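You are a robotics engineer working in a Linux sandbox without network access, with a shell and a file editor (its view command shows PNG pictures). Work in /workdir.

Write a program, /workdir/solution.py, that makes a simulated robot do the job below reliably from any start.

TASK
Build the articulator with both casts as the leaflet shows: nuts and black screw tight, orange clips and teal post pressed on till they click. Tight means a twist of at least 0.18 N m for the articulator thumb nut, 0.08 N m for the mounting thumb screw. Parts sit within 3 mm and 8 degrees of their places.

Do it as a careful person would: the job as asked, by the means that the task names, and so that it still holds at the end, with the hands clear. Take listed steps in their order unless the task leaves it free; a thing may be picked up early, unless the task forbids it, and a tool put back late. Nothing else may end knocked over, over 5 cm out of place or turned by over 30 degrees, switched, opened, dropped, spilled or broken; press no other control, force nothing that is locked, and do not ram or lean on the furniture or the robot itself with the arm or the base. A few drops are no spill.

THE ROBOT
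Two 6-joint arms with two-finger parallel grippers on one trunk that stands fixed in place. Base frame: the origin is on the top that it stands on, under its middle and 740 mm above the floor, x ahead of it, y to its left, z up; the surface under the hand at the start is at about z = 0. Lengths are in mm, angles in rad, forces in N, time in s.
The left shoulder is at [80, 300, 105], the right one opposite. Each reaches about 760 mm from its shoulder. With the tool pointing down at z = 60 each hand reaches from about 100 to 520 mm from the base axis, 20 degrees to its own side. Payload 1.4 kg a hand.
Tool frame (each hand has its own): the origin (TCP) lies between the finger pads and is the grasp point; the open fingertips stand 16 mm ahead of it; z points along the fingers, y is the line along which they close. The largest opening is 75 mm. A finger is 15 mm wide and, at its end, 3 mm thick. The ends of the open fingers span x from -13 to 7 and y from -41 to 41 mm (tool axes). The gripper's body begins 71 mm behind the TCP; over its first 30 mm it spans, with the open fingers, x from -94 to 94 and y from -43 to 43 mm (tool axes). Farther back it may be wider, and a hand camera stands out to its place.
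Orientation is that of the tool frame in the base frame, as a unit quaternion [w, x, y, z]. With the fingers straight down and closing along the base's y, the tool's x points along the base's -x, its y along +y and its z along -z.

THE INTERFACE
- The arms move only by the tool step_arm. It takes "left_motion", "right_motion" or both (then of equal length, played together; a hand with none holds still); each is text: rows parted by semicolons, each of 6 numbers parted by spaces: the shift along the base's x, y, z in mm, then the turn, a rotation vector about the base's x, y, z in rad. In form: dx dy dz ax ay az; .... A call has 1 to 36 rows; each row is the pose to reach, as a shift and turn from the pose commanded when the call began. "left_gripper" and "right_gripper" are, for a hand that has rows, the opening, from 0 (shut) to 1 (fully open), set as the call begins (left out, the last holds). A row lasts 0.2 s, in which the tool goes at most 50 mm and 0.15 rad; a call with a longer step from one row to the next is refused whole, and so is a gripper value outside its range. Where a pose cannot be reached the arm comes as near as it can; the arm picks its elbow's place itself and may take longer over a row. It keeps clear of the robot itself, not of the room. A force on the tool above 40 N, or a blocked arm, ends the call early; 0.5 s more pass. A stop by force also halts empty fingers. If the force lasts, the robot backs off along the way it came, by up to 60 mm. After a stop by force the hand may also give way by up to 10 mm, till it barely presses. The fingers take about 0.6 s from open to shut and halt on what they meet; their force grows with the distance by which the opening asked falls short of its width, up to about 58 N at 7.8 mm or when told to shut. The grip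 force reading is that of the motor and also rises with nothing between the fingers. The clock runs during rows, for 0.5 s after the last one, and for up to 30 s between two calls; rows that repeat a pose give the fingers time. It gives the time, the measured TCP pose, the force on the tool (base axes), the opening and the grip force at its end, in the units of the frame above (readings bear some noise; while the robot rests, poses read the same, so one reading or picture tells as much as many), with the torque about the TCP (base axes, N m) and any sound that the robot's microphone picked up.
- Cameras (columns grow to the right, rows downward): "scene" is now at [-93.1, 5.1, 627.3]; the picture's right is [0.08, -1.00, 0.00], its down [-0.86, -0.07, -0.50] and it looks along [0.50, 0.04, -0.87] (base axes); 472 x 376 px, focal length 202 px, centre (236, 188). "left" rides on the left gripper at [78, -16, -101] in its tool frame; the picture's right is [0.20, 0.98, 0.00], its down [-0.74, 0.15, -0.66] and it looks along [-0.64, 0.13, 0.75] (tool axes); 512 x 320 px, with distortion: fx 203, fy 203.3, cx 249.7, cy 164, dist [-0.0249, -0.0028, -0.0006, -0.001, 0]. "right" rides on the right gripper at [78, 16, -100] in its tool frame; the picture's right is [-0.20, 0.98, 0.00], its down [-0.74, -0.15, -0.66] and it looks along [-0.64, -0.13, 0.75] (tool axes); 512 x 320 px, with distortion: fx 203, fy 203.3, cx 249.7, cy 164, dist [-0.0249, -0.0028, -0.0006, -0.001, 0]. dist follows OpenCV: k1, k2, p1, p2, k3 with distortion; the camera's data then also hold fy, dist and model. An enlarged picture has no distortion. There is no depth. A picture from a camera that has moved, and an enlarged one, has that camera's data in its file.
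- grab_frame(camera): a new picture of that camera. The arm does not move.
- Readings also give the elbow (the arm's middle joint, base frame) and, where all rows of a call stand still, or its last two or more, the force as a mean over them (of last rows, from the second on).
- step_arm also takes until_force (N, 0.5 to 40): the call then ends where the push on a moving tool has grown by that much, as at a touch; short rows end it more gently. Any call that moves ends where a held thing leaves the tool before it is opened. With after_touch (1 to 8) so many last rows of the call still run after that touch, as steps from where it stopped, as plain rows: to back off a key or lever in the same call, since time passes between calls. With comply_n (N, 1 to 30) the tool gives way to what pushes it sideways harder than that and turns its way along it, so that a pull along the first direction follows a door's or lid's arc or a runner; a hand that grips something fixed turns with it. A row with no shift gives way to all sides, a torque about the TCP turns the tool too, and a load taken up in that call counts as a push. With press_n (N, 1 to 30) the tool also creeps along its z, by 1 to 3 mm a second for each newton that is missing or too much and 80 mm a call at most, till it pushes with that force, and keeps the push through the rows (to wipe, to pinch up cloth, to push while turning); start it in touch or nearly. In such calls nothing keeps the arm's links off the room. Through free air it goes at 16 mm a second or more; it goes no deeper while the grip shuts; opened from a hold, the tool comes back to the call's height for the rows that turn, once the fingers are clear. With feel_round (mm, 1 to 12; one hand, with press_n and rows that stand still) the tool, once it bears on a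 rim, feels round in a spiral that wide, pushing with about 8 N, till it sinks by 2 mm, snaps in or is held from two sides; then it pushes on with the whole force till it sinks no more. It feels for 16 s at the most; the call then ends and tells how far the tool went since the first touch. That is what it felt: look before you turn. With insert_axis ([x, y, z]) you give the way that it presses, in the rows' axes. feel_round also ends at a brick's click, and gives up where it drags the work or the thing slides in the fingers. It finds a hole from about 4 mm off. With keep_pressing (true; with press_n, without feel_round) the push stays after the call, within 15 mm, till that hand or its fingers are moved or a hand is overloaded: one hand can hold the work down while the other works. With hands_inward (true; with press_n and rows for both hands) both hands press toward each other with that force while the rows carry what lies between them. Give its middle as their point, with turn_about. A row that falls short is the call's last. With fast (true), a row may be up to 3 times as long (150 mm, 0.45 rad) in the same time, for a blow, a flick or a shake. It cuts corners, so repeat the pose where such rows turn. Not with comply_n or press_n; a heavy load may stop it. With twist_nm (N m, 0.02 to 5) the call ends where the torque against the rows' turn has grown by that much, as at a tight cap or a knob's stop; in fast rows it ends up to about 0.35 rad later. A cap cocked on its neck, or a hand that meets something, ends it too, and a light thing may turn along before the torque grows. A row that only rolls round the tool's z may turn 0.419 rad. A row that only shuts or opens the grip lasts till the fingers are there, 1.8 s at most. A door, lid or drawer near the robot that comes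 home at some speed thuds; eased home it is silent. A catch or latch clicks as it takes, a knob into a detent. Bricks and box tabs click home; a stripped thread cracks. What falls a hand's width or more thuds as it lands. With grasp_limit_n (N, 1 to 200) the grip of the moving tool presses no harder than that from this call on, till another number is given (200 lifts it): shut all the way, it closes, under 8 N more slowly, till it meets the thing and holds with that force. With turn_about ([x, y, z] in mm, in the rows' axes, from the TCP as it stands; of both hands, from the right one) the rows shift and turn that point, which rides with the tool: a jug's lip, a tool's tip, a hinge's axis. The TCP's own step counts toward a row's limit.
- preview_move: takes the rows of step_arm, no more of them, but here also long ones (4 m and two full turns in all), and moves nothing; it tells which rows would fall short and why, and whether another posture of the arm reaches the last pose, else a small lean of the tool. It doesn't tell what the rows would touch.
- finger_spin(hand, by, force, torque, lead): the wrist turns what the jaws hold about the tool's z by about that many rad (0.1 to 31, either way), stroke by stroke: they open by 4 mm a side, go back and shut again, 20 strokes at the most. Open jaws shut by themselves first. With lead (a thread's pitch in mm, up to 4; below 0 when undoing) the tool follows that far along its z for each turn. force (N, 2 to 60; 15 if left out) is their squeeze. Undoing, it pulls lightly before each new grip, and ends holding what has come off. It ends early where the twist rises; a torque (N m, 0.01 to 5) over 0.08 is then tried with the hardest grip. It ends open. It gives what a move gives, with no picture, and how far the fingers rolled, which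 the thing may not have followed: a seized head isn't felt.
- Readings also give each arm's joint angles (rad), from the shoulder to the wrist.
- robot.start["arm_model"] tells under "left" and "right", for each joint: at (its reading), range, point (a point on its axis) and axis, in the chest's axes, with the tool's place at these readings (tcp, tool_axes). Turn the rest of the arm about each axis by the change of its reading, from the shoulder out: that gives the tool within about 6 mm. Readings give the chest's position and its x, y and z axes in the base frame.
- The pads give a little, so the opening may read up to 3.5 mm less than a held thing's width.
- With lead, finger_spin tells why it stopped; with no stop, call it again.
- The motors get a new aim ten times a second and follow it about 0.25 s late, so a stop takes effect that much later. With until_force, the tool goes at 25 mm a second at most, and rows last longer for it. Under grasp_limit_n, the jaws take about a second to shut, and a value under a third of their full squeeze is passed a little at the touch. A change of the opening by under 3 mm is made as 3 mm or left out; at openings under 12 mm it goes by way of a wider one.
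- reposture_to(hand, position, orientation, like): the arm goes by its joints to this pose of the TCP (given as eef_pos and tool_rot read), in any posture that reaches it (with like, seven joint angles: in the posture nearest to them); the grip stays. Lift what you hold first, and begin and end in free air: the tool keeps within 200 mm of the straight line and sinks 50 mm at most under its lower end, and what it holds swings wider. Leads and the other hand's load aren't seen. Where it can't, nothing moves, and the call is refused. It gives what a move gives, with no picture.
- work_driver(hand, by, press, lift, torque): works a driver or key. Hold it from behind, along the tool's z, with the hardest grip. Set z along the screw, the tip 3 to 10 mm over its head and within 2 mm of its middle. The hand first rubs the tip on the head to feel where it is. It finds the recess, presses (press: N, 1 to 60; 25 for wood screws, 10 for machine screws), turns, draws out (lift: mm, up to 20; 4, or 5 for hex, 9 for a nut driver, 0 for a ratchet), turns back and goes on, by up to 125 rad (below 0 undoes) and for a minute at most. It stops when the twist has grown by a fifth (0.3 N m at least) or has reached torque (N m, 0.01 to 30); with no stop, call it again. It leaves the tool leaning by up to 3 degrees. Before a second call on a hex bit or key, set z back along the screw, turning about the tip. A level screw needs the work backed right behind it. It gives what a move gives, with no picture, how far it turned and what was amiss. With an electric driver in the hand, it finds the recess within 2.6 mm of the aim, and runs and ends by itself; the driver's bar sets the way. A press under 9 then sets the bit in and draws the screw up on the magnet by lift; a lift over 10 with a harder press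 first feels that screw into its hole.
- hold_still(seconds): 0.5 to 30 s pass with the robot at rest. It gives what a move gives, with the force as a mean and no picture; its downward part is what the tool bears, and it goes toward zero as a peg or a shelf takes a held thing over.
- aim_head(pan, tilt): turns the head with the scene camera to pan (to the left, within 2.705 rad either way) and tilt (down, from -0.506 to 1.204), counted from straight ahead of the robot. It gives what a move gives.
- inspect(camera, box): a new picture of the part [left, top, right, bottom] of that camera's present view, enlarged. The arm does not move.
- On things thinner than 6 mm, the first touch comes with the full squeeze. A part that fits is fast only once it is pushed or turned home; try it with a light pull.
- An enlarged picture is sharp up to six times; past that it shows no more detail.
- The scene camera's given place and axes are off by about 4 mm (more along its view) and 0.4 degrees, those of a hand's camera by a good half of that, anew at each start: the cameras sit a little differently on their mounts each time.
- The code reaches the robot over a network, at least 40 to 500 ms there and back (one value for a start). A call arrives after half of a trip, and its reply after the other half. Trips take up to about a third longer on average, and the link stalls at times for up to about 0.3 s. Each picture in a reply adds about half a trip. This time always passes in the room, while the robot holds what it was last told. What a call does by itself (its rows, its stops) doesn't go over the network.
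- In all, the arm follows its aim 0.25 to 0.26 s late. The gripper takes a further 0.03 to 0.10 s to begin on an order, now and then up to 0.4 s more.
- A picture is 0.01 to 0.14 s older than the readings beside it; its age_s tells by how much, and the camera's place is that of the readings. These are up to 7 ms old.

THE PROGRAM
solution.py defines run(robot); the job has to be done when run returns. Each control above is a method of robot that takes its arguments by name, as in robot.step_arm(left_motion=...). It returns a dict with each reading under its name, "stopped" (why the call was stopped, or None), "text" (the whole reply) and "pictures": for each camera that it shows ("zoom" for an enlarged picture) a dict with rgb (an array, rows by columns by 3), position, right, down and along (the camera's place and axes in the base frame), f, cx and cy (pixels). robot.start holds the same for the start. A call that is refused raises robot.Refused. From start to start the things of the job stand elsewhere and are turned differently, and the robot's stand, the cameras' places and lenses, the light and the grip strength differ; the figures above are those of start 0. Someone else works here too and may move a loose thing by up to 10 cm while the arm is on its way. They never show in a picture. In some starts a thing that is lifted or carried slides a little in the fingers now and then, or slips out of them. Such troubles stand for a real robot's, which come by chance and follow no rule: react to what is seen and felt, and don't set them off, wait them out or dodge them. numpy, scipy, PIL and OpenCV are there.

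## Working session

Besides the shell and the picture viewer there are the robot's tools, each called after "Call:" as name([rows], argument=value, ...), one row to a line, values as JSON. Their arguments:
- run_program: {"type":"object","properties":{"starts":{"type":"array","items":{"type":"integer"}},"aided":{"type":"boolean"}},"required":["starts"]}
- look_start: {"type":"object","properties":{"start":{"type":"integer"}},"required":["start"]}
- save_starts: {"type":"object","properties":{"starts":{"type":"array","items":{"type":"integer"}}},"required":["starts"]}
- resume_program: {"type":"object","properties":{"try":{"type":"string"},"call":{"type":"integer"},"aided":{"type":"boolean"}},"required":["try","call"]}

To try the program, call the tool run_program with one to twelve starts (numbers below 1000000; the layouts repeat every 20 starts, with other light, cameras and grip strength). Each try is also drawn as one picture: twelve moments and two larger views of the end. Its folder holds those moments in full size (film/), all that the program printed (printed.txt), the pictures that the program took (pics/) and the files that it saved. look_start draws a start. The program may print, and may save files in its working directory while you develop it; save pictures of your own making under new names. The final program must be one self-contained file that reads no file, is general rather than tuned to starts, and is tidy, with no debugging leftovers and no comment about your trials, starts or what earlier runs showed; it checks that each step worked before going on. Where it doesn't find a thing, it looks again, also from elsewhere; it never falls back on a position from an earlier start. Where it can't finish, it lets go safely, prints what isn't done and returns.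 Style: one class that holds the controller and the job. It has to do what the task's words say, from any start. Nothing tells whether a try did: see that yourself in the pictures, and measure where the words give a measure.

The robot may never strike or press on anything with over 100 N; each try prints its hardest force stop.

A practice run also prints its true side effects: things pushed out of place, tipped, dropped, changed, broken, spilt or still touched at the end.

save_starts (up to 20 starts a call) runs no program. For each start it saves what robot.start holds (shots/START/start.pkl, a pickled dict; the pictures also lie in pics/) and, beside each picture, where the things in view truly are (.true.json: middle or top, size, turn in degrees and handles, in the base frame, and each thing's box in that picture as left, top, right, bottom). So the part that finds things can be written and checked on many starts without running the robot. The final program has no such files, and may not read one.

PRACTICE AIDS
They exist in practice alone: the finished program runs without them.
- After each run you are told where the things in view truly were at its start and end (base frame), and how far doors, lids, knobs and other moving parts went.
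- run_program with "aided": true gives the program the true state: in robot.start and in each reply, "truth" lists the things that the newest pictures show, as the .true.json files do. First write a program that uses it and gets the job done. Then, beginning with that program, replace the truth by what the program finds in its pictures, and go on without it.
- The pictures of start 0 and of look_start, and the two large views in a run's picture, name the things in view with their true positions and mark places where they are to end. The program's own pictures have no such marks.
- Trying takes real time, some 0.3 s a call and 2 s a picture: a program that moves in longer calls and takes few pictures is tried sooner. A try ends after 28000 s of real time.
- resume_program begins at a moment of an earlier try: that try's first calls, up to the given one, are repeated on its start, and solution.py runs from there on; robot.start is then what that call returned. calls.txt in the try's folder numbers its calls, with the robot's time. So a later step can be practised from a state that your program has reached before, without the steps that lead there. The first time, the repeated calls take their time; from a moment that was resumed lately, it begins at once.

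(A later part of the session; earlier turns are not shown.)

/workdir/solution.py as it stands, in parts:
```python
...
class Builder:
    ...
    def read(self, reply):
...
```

```bash
cd /workdir && sed -n 1660,2012p solution.py
```

```text
        if not self.look_at(grip.hand, part):
            return False
        self.rest_free(grip.hand)
        return self.glide(grip.hand, raised(self.where(part) @ grip.tool, height), 6)

    def holds(self, grip):
        return abs(grip.hand.width - grip.width + 1) < 4.5

    def grasp(self, part, grip):
        hand = grip.hand
        self.drive(hand, [self.aimed(hand)], 0, rest=8, grasp_limit_n=part.kind.squeeze)
        if self.holds(grip):
            hand.held, hand.grip = part, grip
            self.jostle(part, 1, 0.25, 2)
            self.attach(part, hand)
            if self.look_at(hand, part) or self.look_around(hand, part, (2, 2, 2), (8, 8, 8)):
                return True
        self.let_go(grip)
        return False

    def let_go(self, grip):
        hand = grip.hand
        if hand.held:
            self.attach(hand.held, None)
        hand.held = None
        self.drive(hand, [self.aimed(hand)], grip.width + 10, rest=4)

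    def carrying(self, part, where):
        """The tool's pose that puts a held part at a pose."""
        return where @ inverse(self.relative(part, part.parent)[0])

    def still_held(self, part, grip, also=()):
        """Looks at the part in the fingers, in which it may have moved a little."""
        self.loosen(part, (0.3, 0.1, 0.3), (0.2, 0.6, 0.2), inverse(part.anchor) @ up(8))
        return self.holds(grip) and self.look_at(grip.hand, part, also)

    def set_down(self, part, grip, spot):
        hand = grip.hand
        self.travel(hand, self.carrying(part, up(12) @ spot))
        self.still_held(part, grip)
        self.glide(hand, self.carrying(part, up(-4) @ spot), 3)
        self.let_go(grip)
        self.assume(part, spot, (2, 2, 0.05), (0.05, 0.05, 2))
        if lean(spot) > 3 * DEG or not self.look_at(hand, part):
            self.lose(part, True)
            self.glide(hand, raised(self.where(hand), 35), 4)

    def put_aside(self, hand):
        """Lays down what a hand holds, to be looked for afresh."""
        part, grip = hand.held, hand.grip
        spot = self.place_to_lay(part, grip, self.free_spots(part, [hand])[:12])[1]
        if spot is None:
            raise RuntimeError(f"there is no place to lay down the {part.name}")
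        self.set_down(part, grip, spot)
        self.lose(part, True)

    # ------------------------------------------------------------------ placing a part

    def seat(self, part, height=0.0):
        """The pose in which a part comes to rest on the articulator, or one so high over it. What goes onto
        the upper arm follows the arm's play, unless it is so far through that it leads the arm."""
        place = part.place @ up(part.proud + height)
        if part.kind.on_arm and height > part.kind.entry - 20:
            arm = self.relative(self.upper_arm, self.base)[0]
            place = flat(*arm[:2, 3], 0, heading(arm)) @ place
        return self.where(self.base) @ place

    def misfit(self, part, height=0.0):
        """How far a part's mating features lie beside and above where they would be so high over its seat."""
        miss = inverse(self.seat(part, height)) @ self.where(part)
        turned = abs(heading(miss)) * (part.kind.symmetry > 0)
        return norm(miss[:2, 3]) + part.kind.span * turned + 10 * lean(miss), miss[2, 3]

    def nudge(self):
        """Allows for what the hand's work may do to the articulator and the loose parts on it."""
        self.loosen(self.base, (0.15, 0.15, 0), (0, 0, 0.1))
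        for part in self.family(self.base)[1:]:
            part.anchor = part.anchor @ twist(self.state[part.slot])
            self.forget(part.slot, [0.4, 0.4, 0.1, 0.1 * DEG, 0.1 * DEG, 0.5 * DEG])

    def line_up(self, part, grip, hover):
        """Brings the held part to hover so high over its seat, looking and correcting in turn."""
        hand = grip.hand
        for attempt in range(6):
            self.nudge()
            guide = apply(self.seat(part, hover - 16), np.c_[box(30, 30), np.zeros(4)])
            if not self.still_held(part, grip, [guide]):
                return False
            if not self.base.known:
                self.search(self.base)
                self.travel(hand, self.carrying(part, self.seat(part, hover)))
                continue
            self.rest_free(hand, 1 / (attempt + 1))
            beside, above = self.misfit(part, hover)
            if beside < 0.7 + 0.2 * attempt and abs(above) < 3:
                break
            goal = self.carrying(part, self.seat(part, hover))
            self.drive(hand, self.run_up(hand, self.solve(hand, goal, self.joints(hand))[0]))
        return True

    def wiggle(self, part, hand, where, radius):
        postures = [self.aimed(hand)]
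        for x, y in np.vstack([circle(radius, corners=10), circle(radius / 2, corners=6), (0, 0)]):
            turned = x * y / radius / max(part.kind.span, 15)
            postures.append(self.solve(hand, self.carrying(part, where @ flat(x, y, 0, turned)), postures[-1])[0])
        self.drive(hand, postures)

    def sink(self, part, grip, height, enough):
        """Lowers the held part to a height over its seat, wiggling it where it catches. Tells whether it got
        low enough."""
        hand = grip.hand
        self.glide(hand, self.carrying(part, self.seat(part, height)), 2 if height > part.kind.entry - 22 else 5)
        for radius in (1.5, 2.5, None):
            self.nudge()
            if not self.still_held(part, grip):
                return False
            if self.misfit(part, enough)[1] < 0:
                return True
            if radius:
                self.wiggle(part, hand, self.seat(part, height - 2), radius)
        return False

    def lower(self, part, grip):
        """Lowers the lined-up part onto its seat. Tells whether it got there."""
        entry = part.kind.entry
        if entry > 16 and not self.sink(part, grip, entry - 9, entry - 4):
            return False
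        if part.kind is PIN:
            return self.sink(part, grip, 8, 16) and self.line_up(part, grip, 3) and self.sink(part, grip, -0.5, 2.5)
        return self.sink(part, grip, -5, 2)

    def put(self, part, grip):
        """Brings a held part to its seat and leaves it there. Tells whether it then sits as it should."""
        hand, hover = grip.hand, part.kind.entry + 4
        part.place = part.place @ min(self.likenesses(part.kind),
                                      key=lambda turned: self.to_seat(grip, part, self.seat(part) @ turned))
        self.travel(hand, self.carrying(part, self.seat(part, hover)))
        self.clicked, seated = False, False
        for _ in range(4):
            if not self.line_up(part, grip, hover):
                break
            seated = self.lower(part, grip) and (not part.kind.clicks or self.press(part, hand))
            if seated:
                break
            self.glide(hand, self.carrying(part, self.seat(part, hover)))
        if not seated:
            self.put_aside(hand)
            return False
        self.relax(hand)
        self.let_go(grip)
        return self.sits(part, hand)

    def sits(self, part, hand):
        """Looks at a part that was let go. If it is on its seat, it counts as built in from now on."""
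        self.nudge()
        self.attach(part, self.base)
        self.loosen(part, (0.5, 0.5, 1), (1, 1, 1))
        if not (self.look_at(hand, part) or self.look_around(hand, part, (6, 6, 3), (10, 10, 10))):
            self.lose(part, True)
            return False
        beside, above = self.misfit(part)
        if beside > 3 + part.kind.span / 40 + (part.kind is PIN) or above > 2.4:
            self.attach(part, None)
            part.fallen = True
            return False
        self.settle(part)
        return True

    def settle(self, part):
        seat = inverse(self.where(self.base)) @ self.seat(part)
        self.expect(part, seat, (0.6, 0.6, 0.5), (0.3, 0.3, 2 if part.kind.symmetry else 100))

    # ------------------------------------------------------------------ making a part fast

    def press(self, part, hand):
        """Pushes the held part straight down, harder and harder, until it clicks. Tells whether it did."""
        start = self.joints(hand)
        screws = self.posture(hand, start)[2]
        levers = (screws[:3] + cross(screws[3:].T, self.where(part)[:3, 3]).T)[2] / 1000
        for force in range(10, 43, 4):
            if self.clicked or not self.drive(hand, [start - force * levers / STIFFNESS], rest=1):
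                break
        self.drive(hand, [start])
        if self.clicked:
            part.proud = 0.0
        return self.clicked

    def longest_stroke(self, part, centre, opening):
        """The hand and the tool's headings, 5 degrees apart, of the longest clockwise roll about a point."""
        best = None, []
        for leaning in (3, 9):
            for hand in self.hands:
                run = []
                for yaw in self.bearing(hand, pose(centre)) + DEG * np.arange(120, -121, -5):
                    joints, miss = self.solve(hand, pose(centre, pointing_down(yaw, 0)))
                    where = self.posture(hand, joints)[0]
                    free = (miss < leaning and self.awkwardness(hand, where, opening, 0, part) < 25
                            and self.gaps(hand, where, self.gripper(hand, opening), [part]).min() > 2.5)
                    run = run + [yaw] if free else []
                    best = max(best, (hand, run), key=lambda stroke: len(stroke[1]))
            if len(best[1]) > 18:
                break
        if len(best[1]) < 8:
            raise RuntimeError(f"no hand can turn the {part.name}")
        return best

    def astride(self, part, yaw):
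        """The tool's pose with the fingers beside the head of a nut or screw."""
        return pose(apply(self.where(self.base) @ part.place, [0, 0, part.kind.tips + 17]), pointing_down(yaw, 0))

    def reach_round(self, part, opening):
        """Brings open fingers beside a nut or screw. Returns the hand and the headings of its stroke."""
        for _ in range(4):
            self.search(self.base)
            hand, yaws = self.longest_stroke(part, self.astride(part, 0)[:3, 3], opening)
            self.park(self.other(hand))
            self.travel(hand, up(28) @ self.astride(part, yaws[0]), opening)
            self.look_at(hand, part)
            if self.base.known and self.glide(hand, self.astride(part, yaws[0]), 5):
                self.look_at(hand, part)
                return hand, yaws
        raise RuntimeError(f"the fingers don't get round the {part.name}")

    def rolling(self, part, hand, yaws, depth):
        """Postures that roll the tool about a nut or screw, bearing down on it so that the base keeps its hold."""
        postures = [None]
        for yaw in yaws:
            postures.append(self.solve(hand, up(-depth) @ self.astride(part, yaw), postures[-1])[0])
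        return postures[1:]

    def clamp(self, part, hand, yaw):
        """Shuts the fingers hard on a nut or screw. Tells whether they hold it."""
        self.drive(hand, self.rolling(part, hand, [yaw], 0), 0, rest=6, grasp_limit_n=200)
        return abs(hand.width - part.kind.grips[0][3] + 1) < 3.5

    def spin(self, part, hand, yaws):
        """Turns a clamped nut or screw by one stroke. Tells whether it resisted."""
        return not self.drive(hand, self.rolling(part, hand, yaws[:1] * 2 + yaws, 7), rest=1, twist_nm=0.12)

    def tighten(self, part, hand, yaw):
        """Turns a clamped nut or screw in small steps while the base stays put. Tells whether the wanted twist
        was felt."""
        facing, twists = heading(self.where(self.base)), [0.0]
        for joints in self.rolling(part, hand, yaw - DEG * np.arange(0, 36, 1.2), 7):
            if not self.drive(hand, [joints], rest=0):
                break
            twists.append(hand.torque[2])
            if min(twists[-2:]) > part.kind.torque:
                return True
            if len(twists) % 3 == 0:
                self.loosen(self.base, (0.7, 0.7, 0), (0, 0, 1))
                self.picture(hand.camera)
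                if not self.base.known or np.cos(heading(self.where(self.base)) - facing) < np.cos(1.5 * DEG):
                    break
        return False

    def turn_back(self, part, hand, yaws, opening):
        """Lets go of a nut or screw, rolls back to where a stroke begins and looks how far down it is."""
        self.relax(hand)
        postures = self.rolling(part, hand, yaws, 0)
        reached = np.argmin([abs(joints[5] - hand.joints[5]) for joints in postures])
        postures = [self.joints(hand)] * 2 + postures[reached::-4] + postures[:1]
        if self.drive(hand, postures, opening, rest=4, fast=True):
            self.rest_free(hand, 0.4 if reached > len(yaws) - 3 else 1)
        self.nudge()
        self.loosen(part, (0, 0, 0.7), (0, 0, 0))
        self.look_at(hand, part)

    def screw_down(self, part):
        """Turns a nut or screw until it is snug on its seat, and then tight. Tells whether it got so."""
        opening = part.kind.grips[0][3] + 14
        for _ in range(3):
            (hand, yaws), snug = self.reach_round(part, opening), False
            for _ in range(6 + 700 // len(yaws)):
                if not (self.base.known and self.clamp(part, hand, yaws[0])):
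                    break
                resisted = self.tighten(part, hand, yaws[0]) if snug else self.spin(part, hand, yaws)
                self.turn_back(part, hand, yaws, opening)
                down = resisted and self.misfit(part)[1] + part.proud < 2
                if down and snug:
                    part.proud = 0.0
                    if part.kind.on_arm:
                        self.straighten(part, hand, opening)
                    return self.sits(part, hand)
                snug = down
            self.glide(hand, up(28) @ self.where(hand), opening=opening)
        return False

    def straighten(self, screw, hand, opening):
        """With the fingers round the screw, shifts it sideways until the upper arm lies along the base."""
        tool = self.where(hand)
        for attempt in range(6):
            self.nudge()
            self.look_at(hand, self.upper_arm)
            aside = apply(self.relative(self.upper_arm, self.base)[0], [-62, 0, 0])[1]
            if abs(aside) < 1.2 + 0.1 * attempt:
                break
            tool[:2, 3] = self.where(screw)[:2, 3]
            self.glide(hand, tool, opening=0, rest=5, grasp_limit_n=18)
            shift = -(aside / 2 + np.sign(aside) * (2 + attempt / 2)) * self.where(self.base)[:3, 1]
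            self.glide(hand, pose(shift) @ tool, 1)
            self.drive(hand, [self.joints(hand)], opening, rest=3)

    # ------------------------------------------------------------------ the job

    def empty(self, hand):
        """Lays down what a hand carries, or lets go of what it only clasps."""
        if hand.held:
            self.put_aside(hand)
        elif hand.squeeze > 5:
            self.drive(hand, [self.joints(hand)], hand.width + 10, rest=3)

    def step(self, part):
        """Builds in one part, beginning again where something goes wrong on the way."""
        for _ in range(7):
            try:
                for hand in self.hands:
                    self.empty(hand)
                if part.parent is self.base or self.put(part, self.fetch(part)):
                    if not part.kind.torque or self.screw_down(part):
                        return
            except (InterruptedError, self.robot.Refused) as trouble:
                print(f"Trying again: {trouble}.")
        raise RuntimeError(f"the {part.name} doesn't go into its place")

    def withdraw(self):
        """Lays down whatever the hands still hold and takes them clear of the work."""
        for hand in sorted(self.hands, key=lambda hand: abs(self.where(hand)[1, 3])):
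            try:
                self.empty(hand)
                self.park(hand)
            except (RuntimeError, InterruptedError, self.robot.Refused) as trouble:
                print(f"The {hand.name} hand isn't clear: {trouble}.")

    def work(self):
        if not self.mat.known:
            self.survey()
        for part in self.parts[self.done:]:
            self.step(part)
            self.done += 1

    def build(self):
        try:
            self.work()
        except (RuntimeError, InterruptedError, self.robot.Refused) as trouble:
            print(f"Giving up: {trouble}.")
        self.withdraw()
        missing = [part.name for part in self.parts[self.done:]]
        print("Not done: " + ", ".join(missing) + "." if missing else "The articulator is built.")


def run(robot):
    Builder(robot).build()
```

```bash
cd /workdir && rm -rf src_v8 && cp -r src src_v8 && cp solution.py dev/final_v8.py && python3 -c "import ast;ast.parse(open('solution.py').read())" && md5sum solution.py
```

```text
bb6f24299455fb73cd6a852a362c1980  solution.py
```

Call:
run_program(starts=[38,39,40,41,42,43,44,45,46,47,48,49])

```text
start 38: the program ran to its end; ended at 2221 s after 1010 calls; force stops 0; side effects: none; picture: runs/043_start38/film.png
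truly, at the start (base frame, mm): column sleeve middle [286.0, 215.0, 39.0], turned -90.0 degrees; column sleeve middle [286.0, 265.0, 39.0], turned -90.0 degrees; hinge bridge middle [233.0, 315.0, 26.0], turned 0.0 degrees; pin table middle [266.0, -395.0, 14.0], turned -90.0 degrees; lower mounting plate middle [186.0, -220.0, 16.0], turned -90.0 degrees; lower study cast middle [184.0, -310.0, 22.0], turned -90.0 degrees; upper study cast middle [270.0, -315.0, 25.0], turned -90.0 degrees; upper mounting plate middle [274.0, -225.0, 14.0], turned -90.0 degrees; upper arm middle [236.0, 385.0, 23.0], turned -90.0 degrees; incisal pin middle [191.0, 460.0, 56.0], turned -90.0 degrees; articulator thumb nut middle [344.0, -240.0, 16.0], turned -90.0 degrees; hinge clip middle [231.0, 210.0, 15.0], turned -90.0 degrees; articulator thumb nut middle [344.0, -305.0, 16.0], turned -90.0 degrees; hinge clip middle [231.0, 262.0, 15.0], turned -90.0 degrees; rest post middle [176.0, 230.0, 22.0], turned -90.0 degrees; articulator leaflet middle [514.0, -208.0, 133.0], turned -90.0 degrees
truly, at the end (base frame, mm): column sleeve middle [310.0, 25.0, 53.0], turned -124.0 degrees; column sleeve middle [311.0, 146.0, 53.0], turned -109.0 degrees; hinge bridge middle [310.0, 86.0, 102.0], turned -90.0 degrees; pin table middle [174.0, 86.0, 28.0], turned -61.0 degrees; lower mounting plate middle [236.0, 86.0, 30.0], turned -91.0 degrees; lower study cast middle [233.0, 86.0, 46.0], turned -92.0 degrees; wax bite middle [233.0, 86.0, 61.0], turned -93.0 degrees; upper study cast middle [233.0, 87.0, 78.0], turned -93.0 degrees; upper mounting plate middle [237.0, 86.0, 96.0], turned -95.0 degrees; upper arm middle [238.0, 86.0, 110.0], turned -90.0 degrees; incisal pin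 middle [174.0, 86.0, 83.0], turned 145.0 degrees; articulator thumb nut middle [310.0, 145.0, 103.0], turned -67.0 degrees; hinge clip middle [310.0, 106.0, 120.0], turned -90.0 degrees; articulator thumb nut middle [310.0, 25.0, 103.0], turned -66.0 degrees; hinge clip middle [310.0, 66.0, 120.0], turned -89.0 degrees; mounting thumb screw middle [236.0, 86.0, 112.0], turned -121.0 degrees
The articulator is built.

start 39: the program ran to its end; ended at 1957 s after 978 calls; force stops 0; side effects: none; picture: runs/043_start39/film.png
truly, at the start (base frame, mm): column sleeve middle [286.0, 215.0, 39.0], turned -90.0 degrees; column sleeve middle [286.0, 265.0, 39.0], turned -90.0 degrees; hinge bridge middle [233.0, 315.0, 26.0], turned 0.0 degrees; pin table middle [266.0, -395.0, 14.0], turned -90.0 degrees; lower mounting plate middle [186.0, -220.0, 16.0], turned -90.0 degrees; lower study cast middle [184.0, -310.0, 22.0], turned -90.0 degrees; upper study cast middle [270.0, -315.0, 25.0], turned -90.0 degrees; upper mounting plate middle [274.0, -225.0, 14.0], turned -90.0 degrees; upper arm middle [236.0, 385.0, 23.0], turned -90.0 degrees; incisal pin middle [191.0, 460.0, 56.0], turned -90.0 degrees; articulator thumb nut middle [344.0, -240.0, 16.0], turned -90.0 degrees; hinge clip middle [231.0, 210.0, 15.0], turned -90.0 degrees; articulator thumb nut middle [344.0, -305.0, 16.0], turned -90.0 degrees; hinge clip middle [231.0, 262.0, 15.0], turned -90.0 degrees; rest post middle [176.0, 230.0, 22.0], turned -90.0 degrees; jaw leaflet middle [551.0, 255.0, 133.0], turned -90.0 degrees
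truly, at the end (base frame, mm): column sleeve middle [310.0, 25.0, 53.0], turned -125.0 degrees; column sleeve middle [311.0, 145.0, 53.0], turned -126.0 degrees; hinge bridge middle [310.0, 85.0, 102.0], turned -90.0 degrees; pin table middle [174.0, 86.0, 28.0], turned -17.0 degrees; lower mounting plate middle [236.0, 86.0, 30.0], turned -90.0 degrees; lower study cast middle [232.0, 86.0, 46.0], turned -91.0 degrees; wax bite middle [232.0, 87.0, 61.0], turned -92.0 degrees; upper study cast middle [233.0, 87.0, 78.0], turned -92.0 degrees; upper mounting plate middle [237.0, 87.0, 96.0], turned -92.0 degrees; upper arm middle [238.0, 85.0, 110.0], turned -91.0 degrees; incisal pin middle [174.0, 86.0, 83.0], turned 135.0 degrees; articulator thumb nut middle [310.0, 25.0, 103.0], turned -75.0 degrees; hinge clip middle [310.0, 65.0, 120.0], turned -90.0 degrees; articulator thumb nut middle [310.0, 145.0, 103.0], turned -42.0 degrees; hinge clip middle [310.0, 105.0, 120.0], turned -89.0 degrees; mounting thumb screw middle [236.0, 85.0, 112.0], turned -137.0 degrees
The articulator is built.

start 40: the program ran to its end; ended at 1806 s after 938 calls; force stops 0; side effects: none; picture: runs/043_start40/film.png
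truly, at the start (base frame, mm): column sleeve middle [286.0, 215.0, 39.0], turned -90.0 degrees; column sleeve middle [286.0, 265.0, 39.0], turned -90.0 degrees; hinge bridge middle [233.0, 315.0, 26.0], turned 0.0 degrees; pin table middle [266.0, -395.0, 14.0], turned -90.0 degrees; lower mounting plate middle [186.0, -220.0, 16.0], turned -90.0 degrees; lower study cast middle [184.0, -310.0, 22.0], turned -90.0 degrees; upper study cast middle [270.0, -315.0, 25.0], turned -90.0 degrees; upper mounting plate middle [274.0, -225.0, 14.0], turned -90.0 degrees; upper arm middle [236.0, 385.0, 23.0], turned -90.0 degrees; incisal pin middle [191.0, 460.0, 56.0], turned -90.0 degrees; articulator thumb nut middle [344.0, -240.0, 16.0], turned -90.0 degrees; hinge clip middle [231.0, 210.0, 15.0], turned -90.0 degrees; articulator thumb nut middle [344.0, -305.0, 16.0], turned -90.0 degrees; hinge clip middle [231.0, 262.0, 15.0], turned -90.0 degrees; rest post middle [176.0, 230.0, 22.0], turned -90.0 degrees; articulator leaflet middle [519.0, -239.0, 133.0], turned -93.0 degrees
truly, at the end (base frame, mm): column sleeve middle [310.0, 25.0, 53.0], turned -126.0 degrees; column sleeve middle [310.0, 145.0, 53.0], turned -122.0 degrees; hinge bridge middle [309.0, 85.0, 102.0], turned -90.0 degrees; pin table middle [173.0, 85.0, 28.0], turned 89.0 degrees; lower mounting plate middle [236.0, 85.0, 30.0], turned -90.0 degrees; lower study cast middle [233.0, 86.0, 46.0], turned -91.0 degrees; wax bite middle [233.0, 86.0, 61.0], turned -92.0 degrees; upper study cast middle [233.0, 86.0, 78.0], turned -93.0 degrees; upper mounting plate middle [237.0, 86.0, 96.0], turned -94.0 degrees; upper arm middle [237.0, 85.0, 110.0], turned -90.0 degrees; incisal pin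 middle [174.0, 85.0, 83.0], turned 118.0 degrees; articulator thumb nut middle [310.0, 145.0, 103.0], turned -68.0 degrees; hinge clip middle [309.0, 65.0, 120.0], turned -90.0 degrees; articulator thumb nut middle [310.0, 25.0, 103.0], turned -38.0 degrees; hinge clip middle [309.0, 105.0, 120.0], turned -90.0 degrees; mounting thumb screw middle [236.0, 85.0, 112.0], turned 180.0 degrees
The articulator is built.

start 41: the program ran to its end; ended at 1989 s after 964 calls; force stops 0; side effects: none; picture: runs/043_start41/film.png
truly, at the start (base frame, mm): column sleeve middle [286.0, 215.0, 39.0], turned -90.0 degrees; column sleeve middle [286.0, 265.0, 39.0], turned -90.0 degrees; hinge bridge middle [233.0, 315.0, 26.0], turned 0.0 degrees; pin table middle [266.0, -395.0, 14.0], turned -90.0 degrees; lower mounting plate middle [186.0, -220.0, 16.0], turned -90.0 degrees; lower study cast middle [184.0, -310.0, 22.0], turned -90.0 degrees; upper study cast middle [270.0, -315.0, 25.0], turned -90.0 degrees; upper mounting plate middle [274.0, -225.0, 14.0], turned -90.0 degrees; upper arm middle [236.0, 385.0, 23.0], turned -90.0 degrees; incisal pin middle [191.0, 460.0, 56.0], turned -90.0 degrees; articulator thumb nut middle [344.0, -240.0, 16.0], turned -90.0 degrees; hinge clip middle [231.0, 210.0, 15.0], turned -90.0 degrees; articulator thumb nut middle [344.0, -305.0, 16.0], turned -90.0 degrees; hinge clip middle [231.0, 262.0, 15.0], turned -90.0 degrees; rest post middle [176.0, 230.0, 22.0], turned -90.0 degrees; jaw leaflet middle [551.0, 255.0, 133.0], turned -90.0 degrees
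truly, at the end (base frame, mm): column sleeve middle [310.0, 25.0, 53.0], turned -121.0 degrees; column sleeve middle [311.0, 145.0, 53.0], turned -107.0 degrees; hinge bridge middle [310.0, 84.0, 102.0], turned -90.0 degrees; pin table middle [174.0, 85.0, 28.0], turned -60.0 degrees; lower mounting plate middle [236.0, 85.0, 30.0], turned -90.0 degrees; lower study cast middle [233.0, 86.0, 46.0], turned -91.0 degrees; wax bite middle [233.0, 86.0, 61.0], turned -93.0 degrees; upper study cast middle [233.0, 86.0, 78.0], turned -93.0 degrees; upper mounting plate middle [238.0, 86.0, 96.0], turned -95.0 degrees; upper arm middle [238.0, 84.0, 110.0], turned -90.0 degrees; incisal pin middle [174.0, 85.0, 83.0], turned 165.0 degrees; articulator thumb nut middle [310.0, 145.0, 103.0], turned -68.0 degrees; hinge clip middle [310.0, 104.0, 120.0], turned -90.0 degrees; articulator thumb nut middle [310.0, 25.0, 103.0], turned -56.0 degrees; hinge clip middle [310.0, 64.0, 120.0], turned -89.0 degrees; mounting thumb screw middle [236.0, 84.0, 112.0], turned -121.0 degrees
The articulator is built.

start 42: the program ran to its end; ended at 2416 s after 1072 calls; force stops 0; side effects: none; picture: runs/043_start42/film.png
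truly, at the start (base frame, mm): column sleeve middle [286.0, 215.0, 39.0], turned -90.0 degrees; column sleeve middle [286.0, 265.0, 39.0], turned -90.0 degrees; hinge bridge middle [233.0, 315.0, 26.0], turned 0.0 degrees; pin table middle [266.0, -395.0, 14.0], turned -90.0 degrees; lower mounting plate middle [186.0, -220.0, 16.0], turned -90.0 degrees; lower study cast middle [184.0, -310.0, 22.0], turned -90.0 degrees; upper study cast middle [270.0, -315.0, 25.0], turned -90.0 degrees; upper mounting plate middle [274.0, -225.0, 14.0], turned -90.0 degrees; upper arm middle [236.0, 385.0, 23.0], turned -90.0 degrees; incisal pin middle [191.0, 460.0, 56.0], turned -90.0 degrees; articulator thumb nut middle [344.0, -240.0, 16.0], turned -90.0 degrees; hinge clip middle [231.0, 210.0, 15.0], turned -90.0 degrees; articulator thumb nut middle [344.0, -305.0, 16.0], turned -90.0 degrees; hinge clip middle [231.0, 262.0, 15.0], turned -90.0 degrees; jaw leaflet middle [551.0, 255.0, 133.0], turned -90.0 degrees; articulator leaflet middle [554.0, -235.0, 133.0], turned -84.0 degrees
truly, at the end (base frame, mm): column sleeve middle [310.0, 25.0, 53.0], turned -122.0 degrees; column sleeve middle [311.0, 145.0, 53.0], turned -122.0 degrees; hinge bridge middle [310.0, 85.0, 102.0], turned -90.0 degrees; pin table middle [174.0, 85.0, 28.0], turned 89.0 degrees; lower mounting plate middle [236.0, 85.0, 30.0], turned -91.0 degrees; lower study cast middle [233.0, 86.0, 46.0], turned -91.0 degrees; wax bite middle [233.0, 86.0, 61.0], turned -93.0 degrees; upper study cast middle [233.0, 86.0, 78.0], turned -93.0 degrees; upper mounting plate middle [237.0, 86.0, 96.0], turned -95.0 degrees; upper arm middle [238.0, 86.0, 110.0], turned -90.0 degrees; incisal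 pin middle [174.0, 86.0, 83.0], turned 134.0 degrees; articulator thumb nut middle [310.0, 145.0, 103.0], turned -64.0 degrees; hinge clip middle [310.0, 65.0, 120.0], turned -89.0 degrees; articulator thumb nut middle [310.0, 25.0, 103.0], turned -71.0 degrees; hinge clip middle [310.0, 105.0, 120.0], turned -89.0 degrees; mounting thumb screw middle [236.0, 86.0, 112.0], turned -138.0 degrees
The articulator is built.

start 43: the program ran to its end; ended at 2915 s after 1428 calls; force stops 0; side effects: none; picture: runs/043_start43/film.png
truly, at the start (base frame, mm): column sleeve middle [286.0, 215.0, 39.0], turned -90.0 degrees; column sleeve middle [286.0, 265.0, 39.0], turned -90.0 degrees; hinge bridge middle [233.0, 315.0, 26.0], turned 0.0 degrees; pin table middle [266.0, -395.0, 14.0], turned -90.0 degrees; lower mounting plate middle [186.0, -220.0, 16.0], turned -90.0 degrees; lower study cast middle [184.0, -310.0, 22.0], turned -90.0 degrees; upper study cast middle [270.0, -315.0, 25.0], turned -90.0 degrees; upper mounting plate middle [274.0, -225.0, 14.0], turned -90.0 degrees; upper arm middle [236.0, 385.0, 23.0], turned -90.0 degrees; incisal pin middle [191.0, 460.0, 56.0], turned -90.0 degrees; articulator thumb nut middle [344.0, -240.0, 16.0], turned -90.0 degrees; hinge clip middle [231.0, 210.0, 15.0], turned -90.0 degrees; articulator thumb nut middle [344.0, -305.0, 16.0], turned -90.0 degrees; hinge clip middle [231.0, 262.0, 15.0], turned -90.0 degrees; rest post middle [176.0, 230.0, 22.0], turned -90.0 degrees; jaw leaflet middle [551.0, 255.0, 133.0], turned -90.0 degrees
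truly, at the end (base frame, mm): column sleeve middle [310.0, 25.0, 53.0], turned -121.0 degrees; column sleeve middle [310.0, 144.0, 53.0], turned -123.0 degrees; hinge bridge middle [310.0, 85.0, 102.0], turned -90.0 degrees; pin table middle [173.0, 84.0, 28.0], turned 90.0 degrees; lower mounting plate middle [236.0, 84.0, 30.0], turned -90.0 degrees; lower study cast middle [232.0, 84.0, 46.0], turned -90.0 degrees; wax bite middle [231.0, 83.0, 61.0], turned -90.0 degrees; upper study cast middle [232.0, 83.0, 78.0], turned -89.0 degrees; upper mounting plate middle [235.0, 82.0, 96.0], turned -89.0 degrees; upper arm middle [237.0, 83.0, 110.0], turned -89.0 degrees; incisal pin middle [174.0, 81.0, 83.0], turned -169.0 degrees; articulator thumb nut middle [310.0, 145.0, 103.0], turned -64.0 degrees; hinge clip middle [310.0, 65.0, 120.0], turned -89.0 degrees; articulator thumb nut middle [310.0, 25.0, 103.0], turned -66.0 degrees; hinge clip middle [310.0, 105.0, 120.0], turned -88.0 degrees; mounting thumb screw middle [236.0, 460.0, 32.0], turned -90.0 degrees
Giving up: the incisal pin (16) doesn't go into its place.
Not done: incisal pin (16), thumb screw (17).

start 44: the program ran to its end; ended at 1955 s after 1017 calls; force stops 0; side effects: none; picture: runs/043_start44/film.png
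truly, at the start (base frame, mm): column sleeve middle [286.0, 215.0, 39.0], turned -90.0 degrees; column sleeve middle [286.0, 265.0, 39.0], turned -90.0 degrees; hinge bridge middle [233.0, 315.0, 26.0], turned 0.0 degrees; pin table middle [266.0, -395.0, 14.0], turned -90.0 degrees; lower mounting plate middle [186.0, -220.0, 16.0], turned -90.0 degrees; lower study cast middle [184.0, -310.0, 22.0], turned -90.0 degrees; upper study cast middle [270.0, -315.0, 25.0], turned -90.0 degrees; upper mounting plate middle [274.0, -225.0, 14.0], turned -90.0 degrees; upper arm middle [236.0, 385.0, 23.0], turned -90.0 degrees; incisal pin middle [191.0, 460.0, 56.0], turned -90.0 degrees; articulator thumb nut middle [344.0, -240.0, 16.0], turned -90.0 degrees; hinge clip middle [231.0, 210.0, 15.0], turned -90.0 degrees; articulator thumb nut middle [344.0, -305.0, 16.0], turned -90.0 degrees; hinge clip middle [231.0, 262.0, 15.0], turned -90.0 degrees; rest post middle [176.0, 230.0, 22.0], turned -90.0 degrees; articulator leaflet middle [530.0, -228.0, 133.0], turned -98.0 degrees
truly, at the end (base frame, mm): column sleeve middle [310.0, 25.0, 53.0], turned -123.0 degrees; column sleeve middle [310.0, 146.0, 53.0], turned -107.0 degrees; hinge bridge middle [310.0, 86.0, 102.0], turned -90.0 degrees; pin table middle [174.0, 85.0, 28.0], turned -62.0 degrees; lower mounting plate middle [236.0, 86.0, 30.0], turned -90.0 degrees; lower study cast middle [232.0, 86.0, 46.0], turned -91.0 degrees; wax bite middle [232.0, 86.0, 61.0], turned -92.0 degrees; upper study cast middle [233.0, 87.0, 78.0], turned -93.0 degrees; upper mounting plate middle [237.0, 86.0, 96.0], turned -95.0 degrees; upper arm middle [238.0, 85.0, 110.0], turned -90.0 degrees; incisal pin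 middle [174.0, 85.0, 83.0], turned 164.0 degrees; articulator thumb nut middle [310.0, 145.0, 103.0], turned -68.0 degrees; hinge clip middle [310.0, 66.0, 120.0], turned -89.0 degrees; articulator thumb nut middle [310.0, 25.0, 103.0], turned -34.0 degrees; hinge clip middle [310.0, 106.0, 120.0], turned -89.0 degrees; mounting thumb screw middle [236.0, 85.0, 112.0], turned -151.0 degrees
Trying again: the lower plate (6) slipped from the fingers.
Trying again: the lower cast (8) slipped from the fingers.
The articulator is built.

start 45: the program ran to its end; ended at 1894 s after 1002 calls; force stops 0; side effects: none; picture: runs/043_start45/film.png
truly, at the start (base frame, mm): column sleeve middle [286.0, 215.0, 39.0], turned -90.0 degrees; column sleeve middle [286.0, 265.0, 39.0], turned -90.0 degrees; hinge bridge middle [233.0, 315.0, 26.0], turned 0.0 degrees; pin table middle [266.0, -395.0, 14.0], turned -90.0 degrees; lower mounting plate middle [186.0, -220.0, 16.0], turned -90.0 degrees; lower study cast middle [184.0, -310.0, 22.0], turned -90.0 degrees; upper study cast middle [270.0, -315.0, 25.0], turned -90.0 degrees; upper mounting plate middle [274.0, -225.0, 14.0], turned -90.0 degrees; upper arm middle [236.0, 385.0, 23.0], turned -90.0 degrees; incisal pin middle [191.0, 460.0, 56.0], turned -90.0 degrees; articulator thumb nut middle [344.0, -240.0, 16.0], turned -90.0 degrees; hinge clip middle [231.0, 210.0, 15.0], turned -90.0 degrees; articulator thumb nut middle [344.0, -305.0, 16.0], turned -90.0 degrees; hinge clip middle [231.0, 262.0, 15.0], turned -90.0 degrees; rest post middle [176.0, 230.0, 22.0], turned -90.0 degrees; articulator leaflet middle [518.0, -258.0, 133.0], turned -87.0 degrees
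truly, at the end (base frame, mm): column sleeve middle [310.0, 25.0, 53.0], turned -121.0 degrees; column sleeve middle [311.0, 145.0, 53.0], turned -119.0 degrees; hinge bridge middle [310.0, 85.0, 102.0], turned -90.0 degrees; pin table middle [174.0, 86.0, 28.0], turned -30.0 degrees; lower mounting plate middle [236.0, 86.0, 30.0], turned -91.0 degrees; lower study cast middle [233.0, 86.0, 46.0], turned -91.0 degrees; wax bite middle [233.0, 86.0, 61.0], turned -93.0 degrees; upper study cast middle [233.0, 87.0, 78.0], turned -93.0 degrees; upper mounting plate middle [238.0, 86.0, 96.0], turned -94.0 degrees; upper arm middle [238.0, 85.0, 110.0], turned -90.0 degrees; incisal pin middle [174.0, 85.0, 83.0], turned 135.0 degrees; articulator thumb nut middle [310.0, 25.0, 103.0], turned -57.0 degrees; hinge clip middle [310.0, 105.0, 120.0], turned -90.0 degrees; articulator thumb nut middle [310.0, 145.0, 103.0], turned -38.0 degrees; hinge clip middle [310.0, 65.0, 120.0], turned -90.0 degrees; mounting thumb screw middle [236.0, 85.0, 112.0], turned -166.0 degrees
The articulator is built.

start 46: the program ran to its end; ended at 1843 s after 1028 calls; force stops 0; side effects: none; picture: runs/043_start46/film.png
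truly, at the start (base frame, mm): column sleeve middle [286.0, 215.0, 39.0], turned -90.0 degrees; column sleeve middle [286.0, 265.0, 39.0], turned -90.0 degrees; hinge bridge middle [233.0, 315.0, 26.0], turned 0.0 degrees; pin table middle [266.0, -395.0, 14.0], turned -90.0 degrees; lower mounting plate middle [186.0, -220.0, 16.0], turned -90.0 degrees; lower study cast middle [184.0, -310.0, 22.0], turned -90.0 degrees; upper study cast middle [270.0, -315.0, 25.0], turned -90.0 degrees; upper mounting plate middle [274.0, -225.0, 14.0], turned -90.0 degrees; upper arm middle [236.0, 385.0, 23.0], turned -90.0 degrees; incisal pin middle [191.0, 460.0, 56.0], turned -90.0 degrees; articulator thumb nut middle [344.0, -240.0, 16.0], turned -90.0 degrees; hinge clip middle [231.0, 210.0, 15.0], turned -90.0 degrees; articulator thumb nut middle [344.0, -305.0, 16.0], turned -90.0 degrees; hinge clip middle [231.0, 262.0, 15.0], turned -90.0 degrees; rest post middle [176.0, 230.0, 22.0], turned -90.0 degrees; jaw leaflet middle [551.0, 255.0, 133.0], turned -90.0 degrees
truly, at the end (base frame, mm): column sleeve middle [310.0, 25.0, 53.0], turned -124.0 degrees; column sleeve middle [312.0, 146.0, 53.0], turned -125.0 degrees; hinge bridge middle [311.0, 86.0, 102.0], turned -91.0 degrees; pin table middle [175.0, 87.0, 28.0], turned -62.0 degrees; lower mounting plate middle [237.0, 87.0, 30.0], turned -91.0 degrees; lower study cast middle [233.0, 87.0, 46.0], turned -91.0 degrees; wax bite middle [233.0, 87.0, 61.0], turned -93.0 degrees; upper study cast middle [234.0, 88.0, 78.0], turned -93.0 degrees; upper mounting plate middle [238.0, 87.0, 96.0], turned -95.0 degrees; upper arm middle [238.0, 87.0, 110.0], turned -91.0 degrees; incisal pin middle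 [175.0, 87.0, 83.0], turned 149.0 degrees; articulator thumb nut middle [311.0, 146.0, 103.0], turned -64.0 degrees; hinge clip middle [311.0, 106.0, 120.0], turned -90.0 degrees; articulator thumb nut middle [310.0, 26.0, 103.0], turned -43.0 degrees; hinge clip middle [310.0, 66.0, 120.0], turned -89.0 degrees; mounting thumb screw middle [237.0, 87.0, 112.0], turned -167.0 degrees
The articulator is built.

start 47: the program ran to its end; ended at 1996 s after 960 calls; force stops 0; side effects: none; picture: runs/043_start47/film.png
truly, at the start (base frame, mm): column sleeve middle [286.0, 215.0, 39.0], turned -90.0 degrees; column sleeve middle [286.0, 265.0, 39.0], turned -90.0 degrees; hinge bridge middle [233.0, 315.0, 26.0], turned 0.0 degrees; pin table middle [266.0, -395.0, 14.0], turned -90.0 degrees; lower mounting plate middle [186.0, -220.0, 16.0], turned -90.0 degrees; lower study cast middle [184.0, -310.0, 22.0], turned -90.0 degrees; upper study cast middle [270.0, -315.0, 25.0], turned -90.0 degrees; upper mounting plate middle [274.0, -225.0, 14.0], turned -90.0 degrees; upper arm middle [236.0, 385.0, 23.0], turned -90.0 degrees; incisal pin middle [191.0, 460.0, 56.0], turned -90.0 degrees; articulator thumb nut middle [344.0, -240.0, 16.0], turned -90.0 degrees; hinge clip middle [231.0, 210.0, 15.0], turned -90.0 degrees; articulator thumb nut middle [344.0, -305.0, 16.0], turned -90.0 degrees; hinge clip middle [231.0, 262.0, 15.0], turned -90.0 degrees; rest post middle [176.0, 230.0, 22.0], turned -90.0 degrees; jaw leaflet middle [551.0, 255.0, 133.0], turned -90.0 degrees
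truly, at the end (base frame, mm): column sleeve middle [309.0, 24.0, 53.0], turned -126.0 degrees; column sleeve middle [311.0, 145.0, 53.0], turned -124.0 degrees; hinge bridge middle [310.0, 84.0, 102.0], turned -91.0 degrees; pin table middle [174.0, 87.0, 28.0], turned -61.0 degrees; lower mounting plate middle [236.0, 86.0, 30.0], turned -91.0 degrees; lower study cast middle [233.0, 86.0, 46.0], turned -92.0 degrees; wax bite middle [233.0, 86.0, 61.0], turned -93.0 degrees; upper study cast middle [233.0, 87.0, 78.0], turned -93.0 degrees; upper mounting plate middle [238.0, 86.0, 96.0], turned -95.0 degrees; upper arm middle [238.0, 85.0, 110.0], turned -91.0 degrees; incisal pin middle [175.0, 86.0, 83.0], turned 162.0 degrees; articulator thumb nut middle [311.0, 145.0, 103.0], turned -65.0 degrees; hinge clip middle [310.0, 64.0, 120.0], turned -90.0 degrees; articulator thumb nut middle [309.0, 25.0, 103.0], turned -61.0 degrees; hinge clip middle [311.0, 104.0, 120.0], turned -90.0 degrees; mounting thumb screw middle [237.0, 85.0, 112.0], turned -138.0 degrees
The articulator is built.

start 48: the program ran to its end; ended at 1756 s after 952 calls; force stops 0; side effects: none; picture: runs/043_start48/film.png
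truly, at the start (base frame, mm): column sleeve middle [286.0, 215.0, 39.0], turned -90.0 degrees; column sleeve middle [286.0, 265.0, 39.0], turned -90.0 degrees; hinge bridge middle [233.0, 315.0, 26.0], turned 0.0 degrees; pin table middle [266.0, -395.0, 14.0], turned -90.0 degrees; lower mounting plate middle [186.0, -220.0, 16.0], turned -90.0 degrees; lower study cast middle [184.0, -310.0, 22.0], turned -90.0 degrees; upper study cast middle [270.0, -315.0, 25.0], turned -90.0 degrees; upper mounting plate middle [274.0, -225.0, 14.0], turned -90.0 degrees; upper arm middle [236.0, 385.0, 23.0], turned -90.0 degrees; incisal pin middle [191.0, 460.0, 56.0], turned -90.0 degrees; articulator thumb nut middle [344.0, -240.0, 16.0], turned -90.0 degrees; hinge clip middle [231.0, 210.0, 15.0], turned -90.0 degrees; articulator thumb nut middle [344.0, -305.0, 16.0], turned -90.0 degrees; hinge clip middle [231.0, 262.0, 15.0], turned -90.0 degrees; rest post middle [176.0, 230.0, 22.0], turned -90.0 degrees; articulator leaflet middle [526.0, -231.0, 133.0], turned -94.0 degrees
truly, at the end (base frame, mm): column sleeve middle [310.0, 25.0, 53.0], turned -121.0 degrees; column sleeve middle [311.0, 145.0, 53.0], turned -108.0 degrees; hinge bridge middle [310.0, 85.0, 102.0], turned -90.0 degrees; pin table middle [174.0, 86.0, 28.0], turned 75.0 degrees; lower mounting plate middle [237.0, 86.0, 30.0], turned -91.0 degrees; lower study cast middle [233.0, 86.0, 46.0], turned -91.0 degrees; wax bite middle [233.0, 86.0, 61.0], turned -93.0 degrees; upper study cast middle [233.0, 87.0, 78.0], turned -93.0 degrees; upper mounting plate middle [238.0, 86.0, 96.0], turned -95.0 degrees; upper arm middle [238.0, 85.0, 110.0], turned -90.0 degrees; incisal pin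 middle [175.0, 86.0, 83.0], turned 149.0 degrees; articulator thumb nut middle [310.0, 145.0, 103.0], turned -64.0 degrees; hinge clip middle [310.0, 65.0, 120.0], turned -90.0 degrees; articulator thumb nut middle [310.0, 25.0, 103.0], turned -58.0 degrees; hinge clip middle [310.0, 105.0, 120.0], turned -90.0 degrees; mounting thumb screw middle [237.0, 85.0, 112.0], turned -167.0 degrees
The articulator is built.

start 49: the program ran to its end; ended at 1795 s after 936 calls; force stops 0; side effects: none; picture: runs/043_start49/film.png
truly, at the start (base frame, mm): column sleeve middle [286.0, 215.0, 39.0], turned -90.0 degrees; column sleeve middle [286.0, 265.0, 39.0], turned -90.0 degrees; hinge bridge middle [233.0, 315.0, 26.0], turned 0.0 degrees; pin table middle [266.0, -395.0, 14.0], turned -90.0 degrees; lower mounting plate middle [186.0, -220.0, 16.0], turned -90.0 degrees; lower study cast middle [184.0, -310.0, 22.0], turned -90.0 degrees; upper study cast middle [270.0, -315.0, 25.0], turned -90.0 degrees; upper mounting plate middle [274.0, -225.0, 14.0], turned -90.0 degrees; upper arm middle [236.0, 385.0, 23.0], turned -90.0 degrees; incisal pin middle [191.0, 460.0, 56.0], turned -90.0 degrees; articulator thumb nut middle [344.0, -240.0, 16.0], turned -90.0 degrees; hinge clip middle [231.0, 210.0, 15.0], turned -90.0 degrees; articulator thumb nut middle [344.0, -305.0, 16.0], turned -90.0 degrees; hinge clip middle [231.0, 262.0, 15.0], turned -90.0 degrees; rest post middle [176.0, 230.0, 22.0], turned -90.0 degrees; jaw leaflet middle [551.0, 255.0, 133.0], turned -90.0 degrees
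truly, at the end (base frame, mm): column sleeve middle [310.0, 25.0, 53.0], turned -124.0 degrees; column sleeve middle [310.0, 145.0, 53.0], turned -124.0 degrees; hinge bridge middle [310.0, 86.0, 102.0], turned -90.0 degrees; pin table middle [174.0, 85.0, 28.0], turned -62.0 degrees; lower mounting plate middle [236.0, 86.0, 30.0], turned -90.0 degrees; lower study cast middle [232.0, 86.0, 46.0], turned -91.0 degrees; wax bite middle [232.0, 86.0, 61.0], turned -93.0 degrees; upper study cast middle [233.0, 87.0, 78.0], turned -93.0 degrees; upper mounting plate middle [237.0, 87.0, 96.0], turned -95.0 degrees; upper arm middle [238.0, 86.0, 110.0], turned -90.0 degrees; incisal pin middle [174.0, 86.0, 83.0], turned 149.0 degrees; articulator thumb nut middle [310.0, 25.0, 103.0], turned -42.0 degrees; hinge clip middle [310.0, 106.0, 120.0], turned -90.0 degrees; articulator thumb nut middle [310.0, 145.0, 103.0], turned -40.0 degrees; hinge clip middle [310.0, 66.0, 120.0], turned -89.0 degrees; mounting thumb screw middle [237.0, 86.0, 112.0], turned 180.0 degrees
The articulator is built.
```

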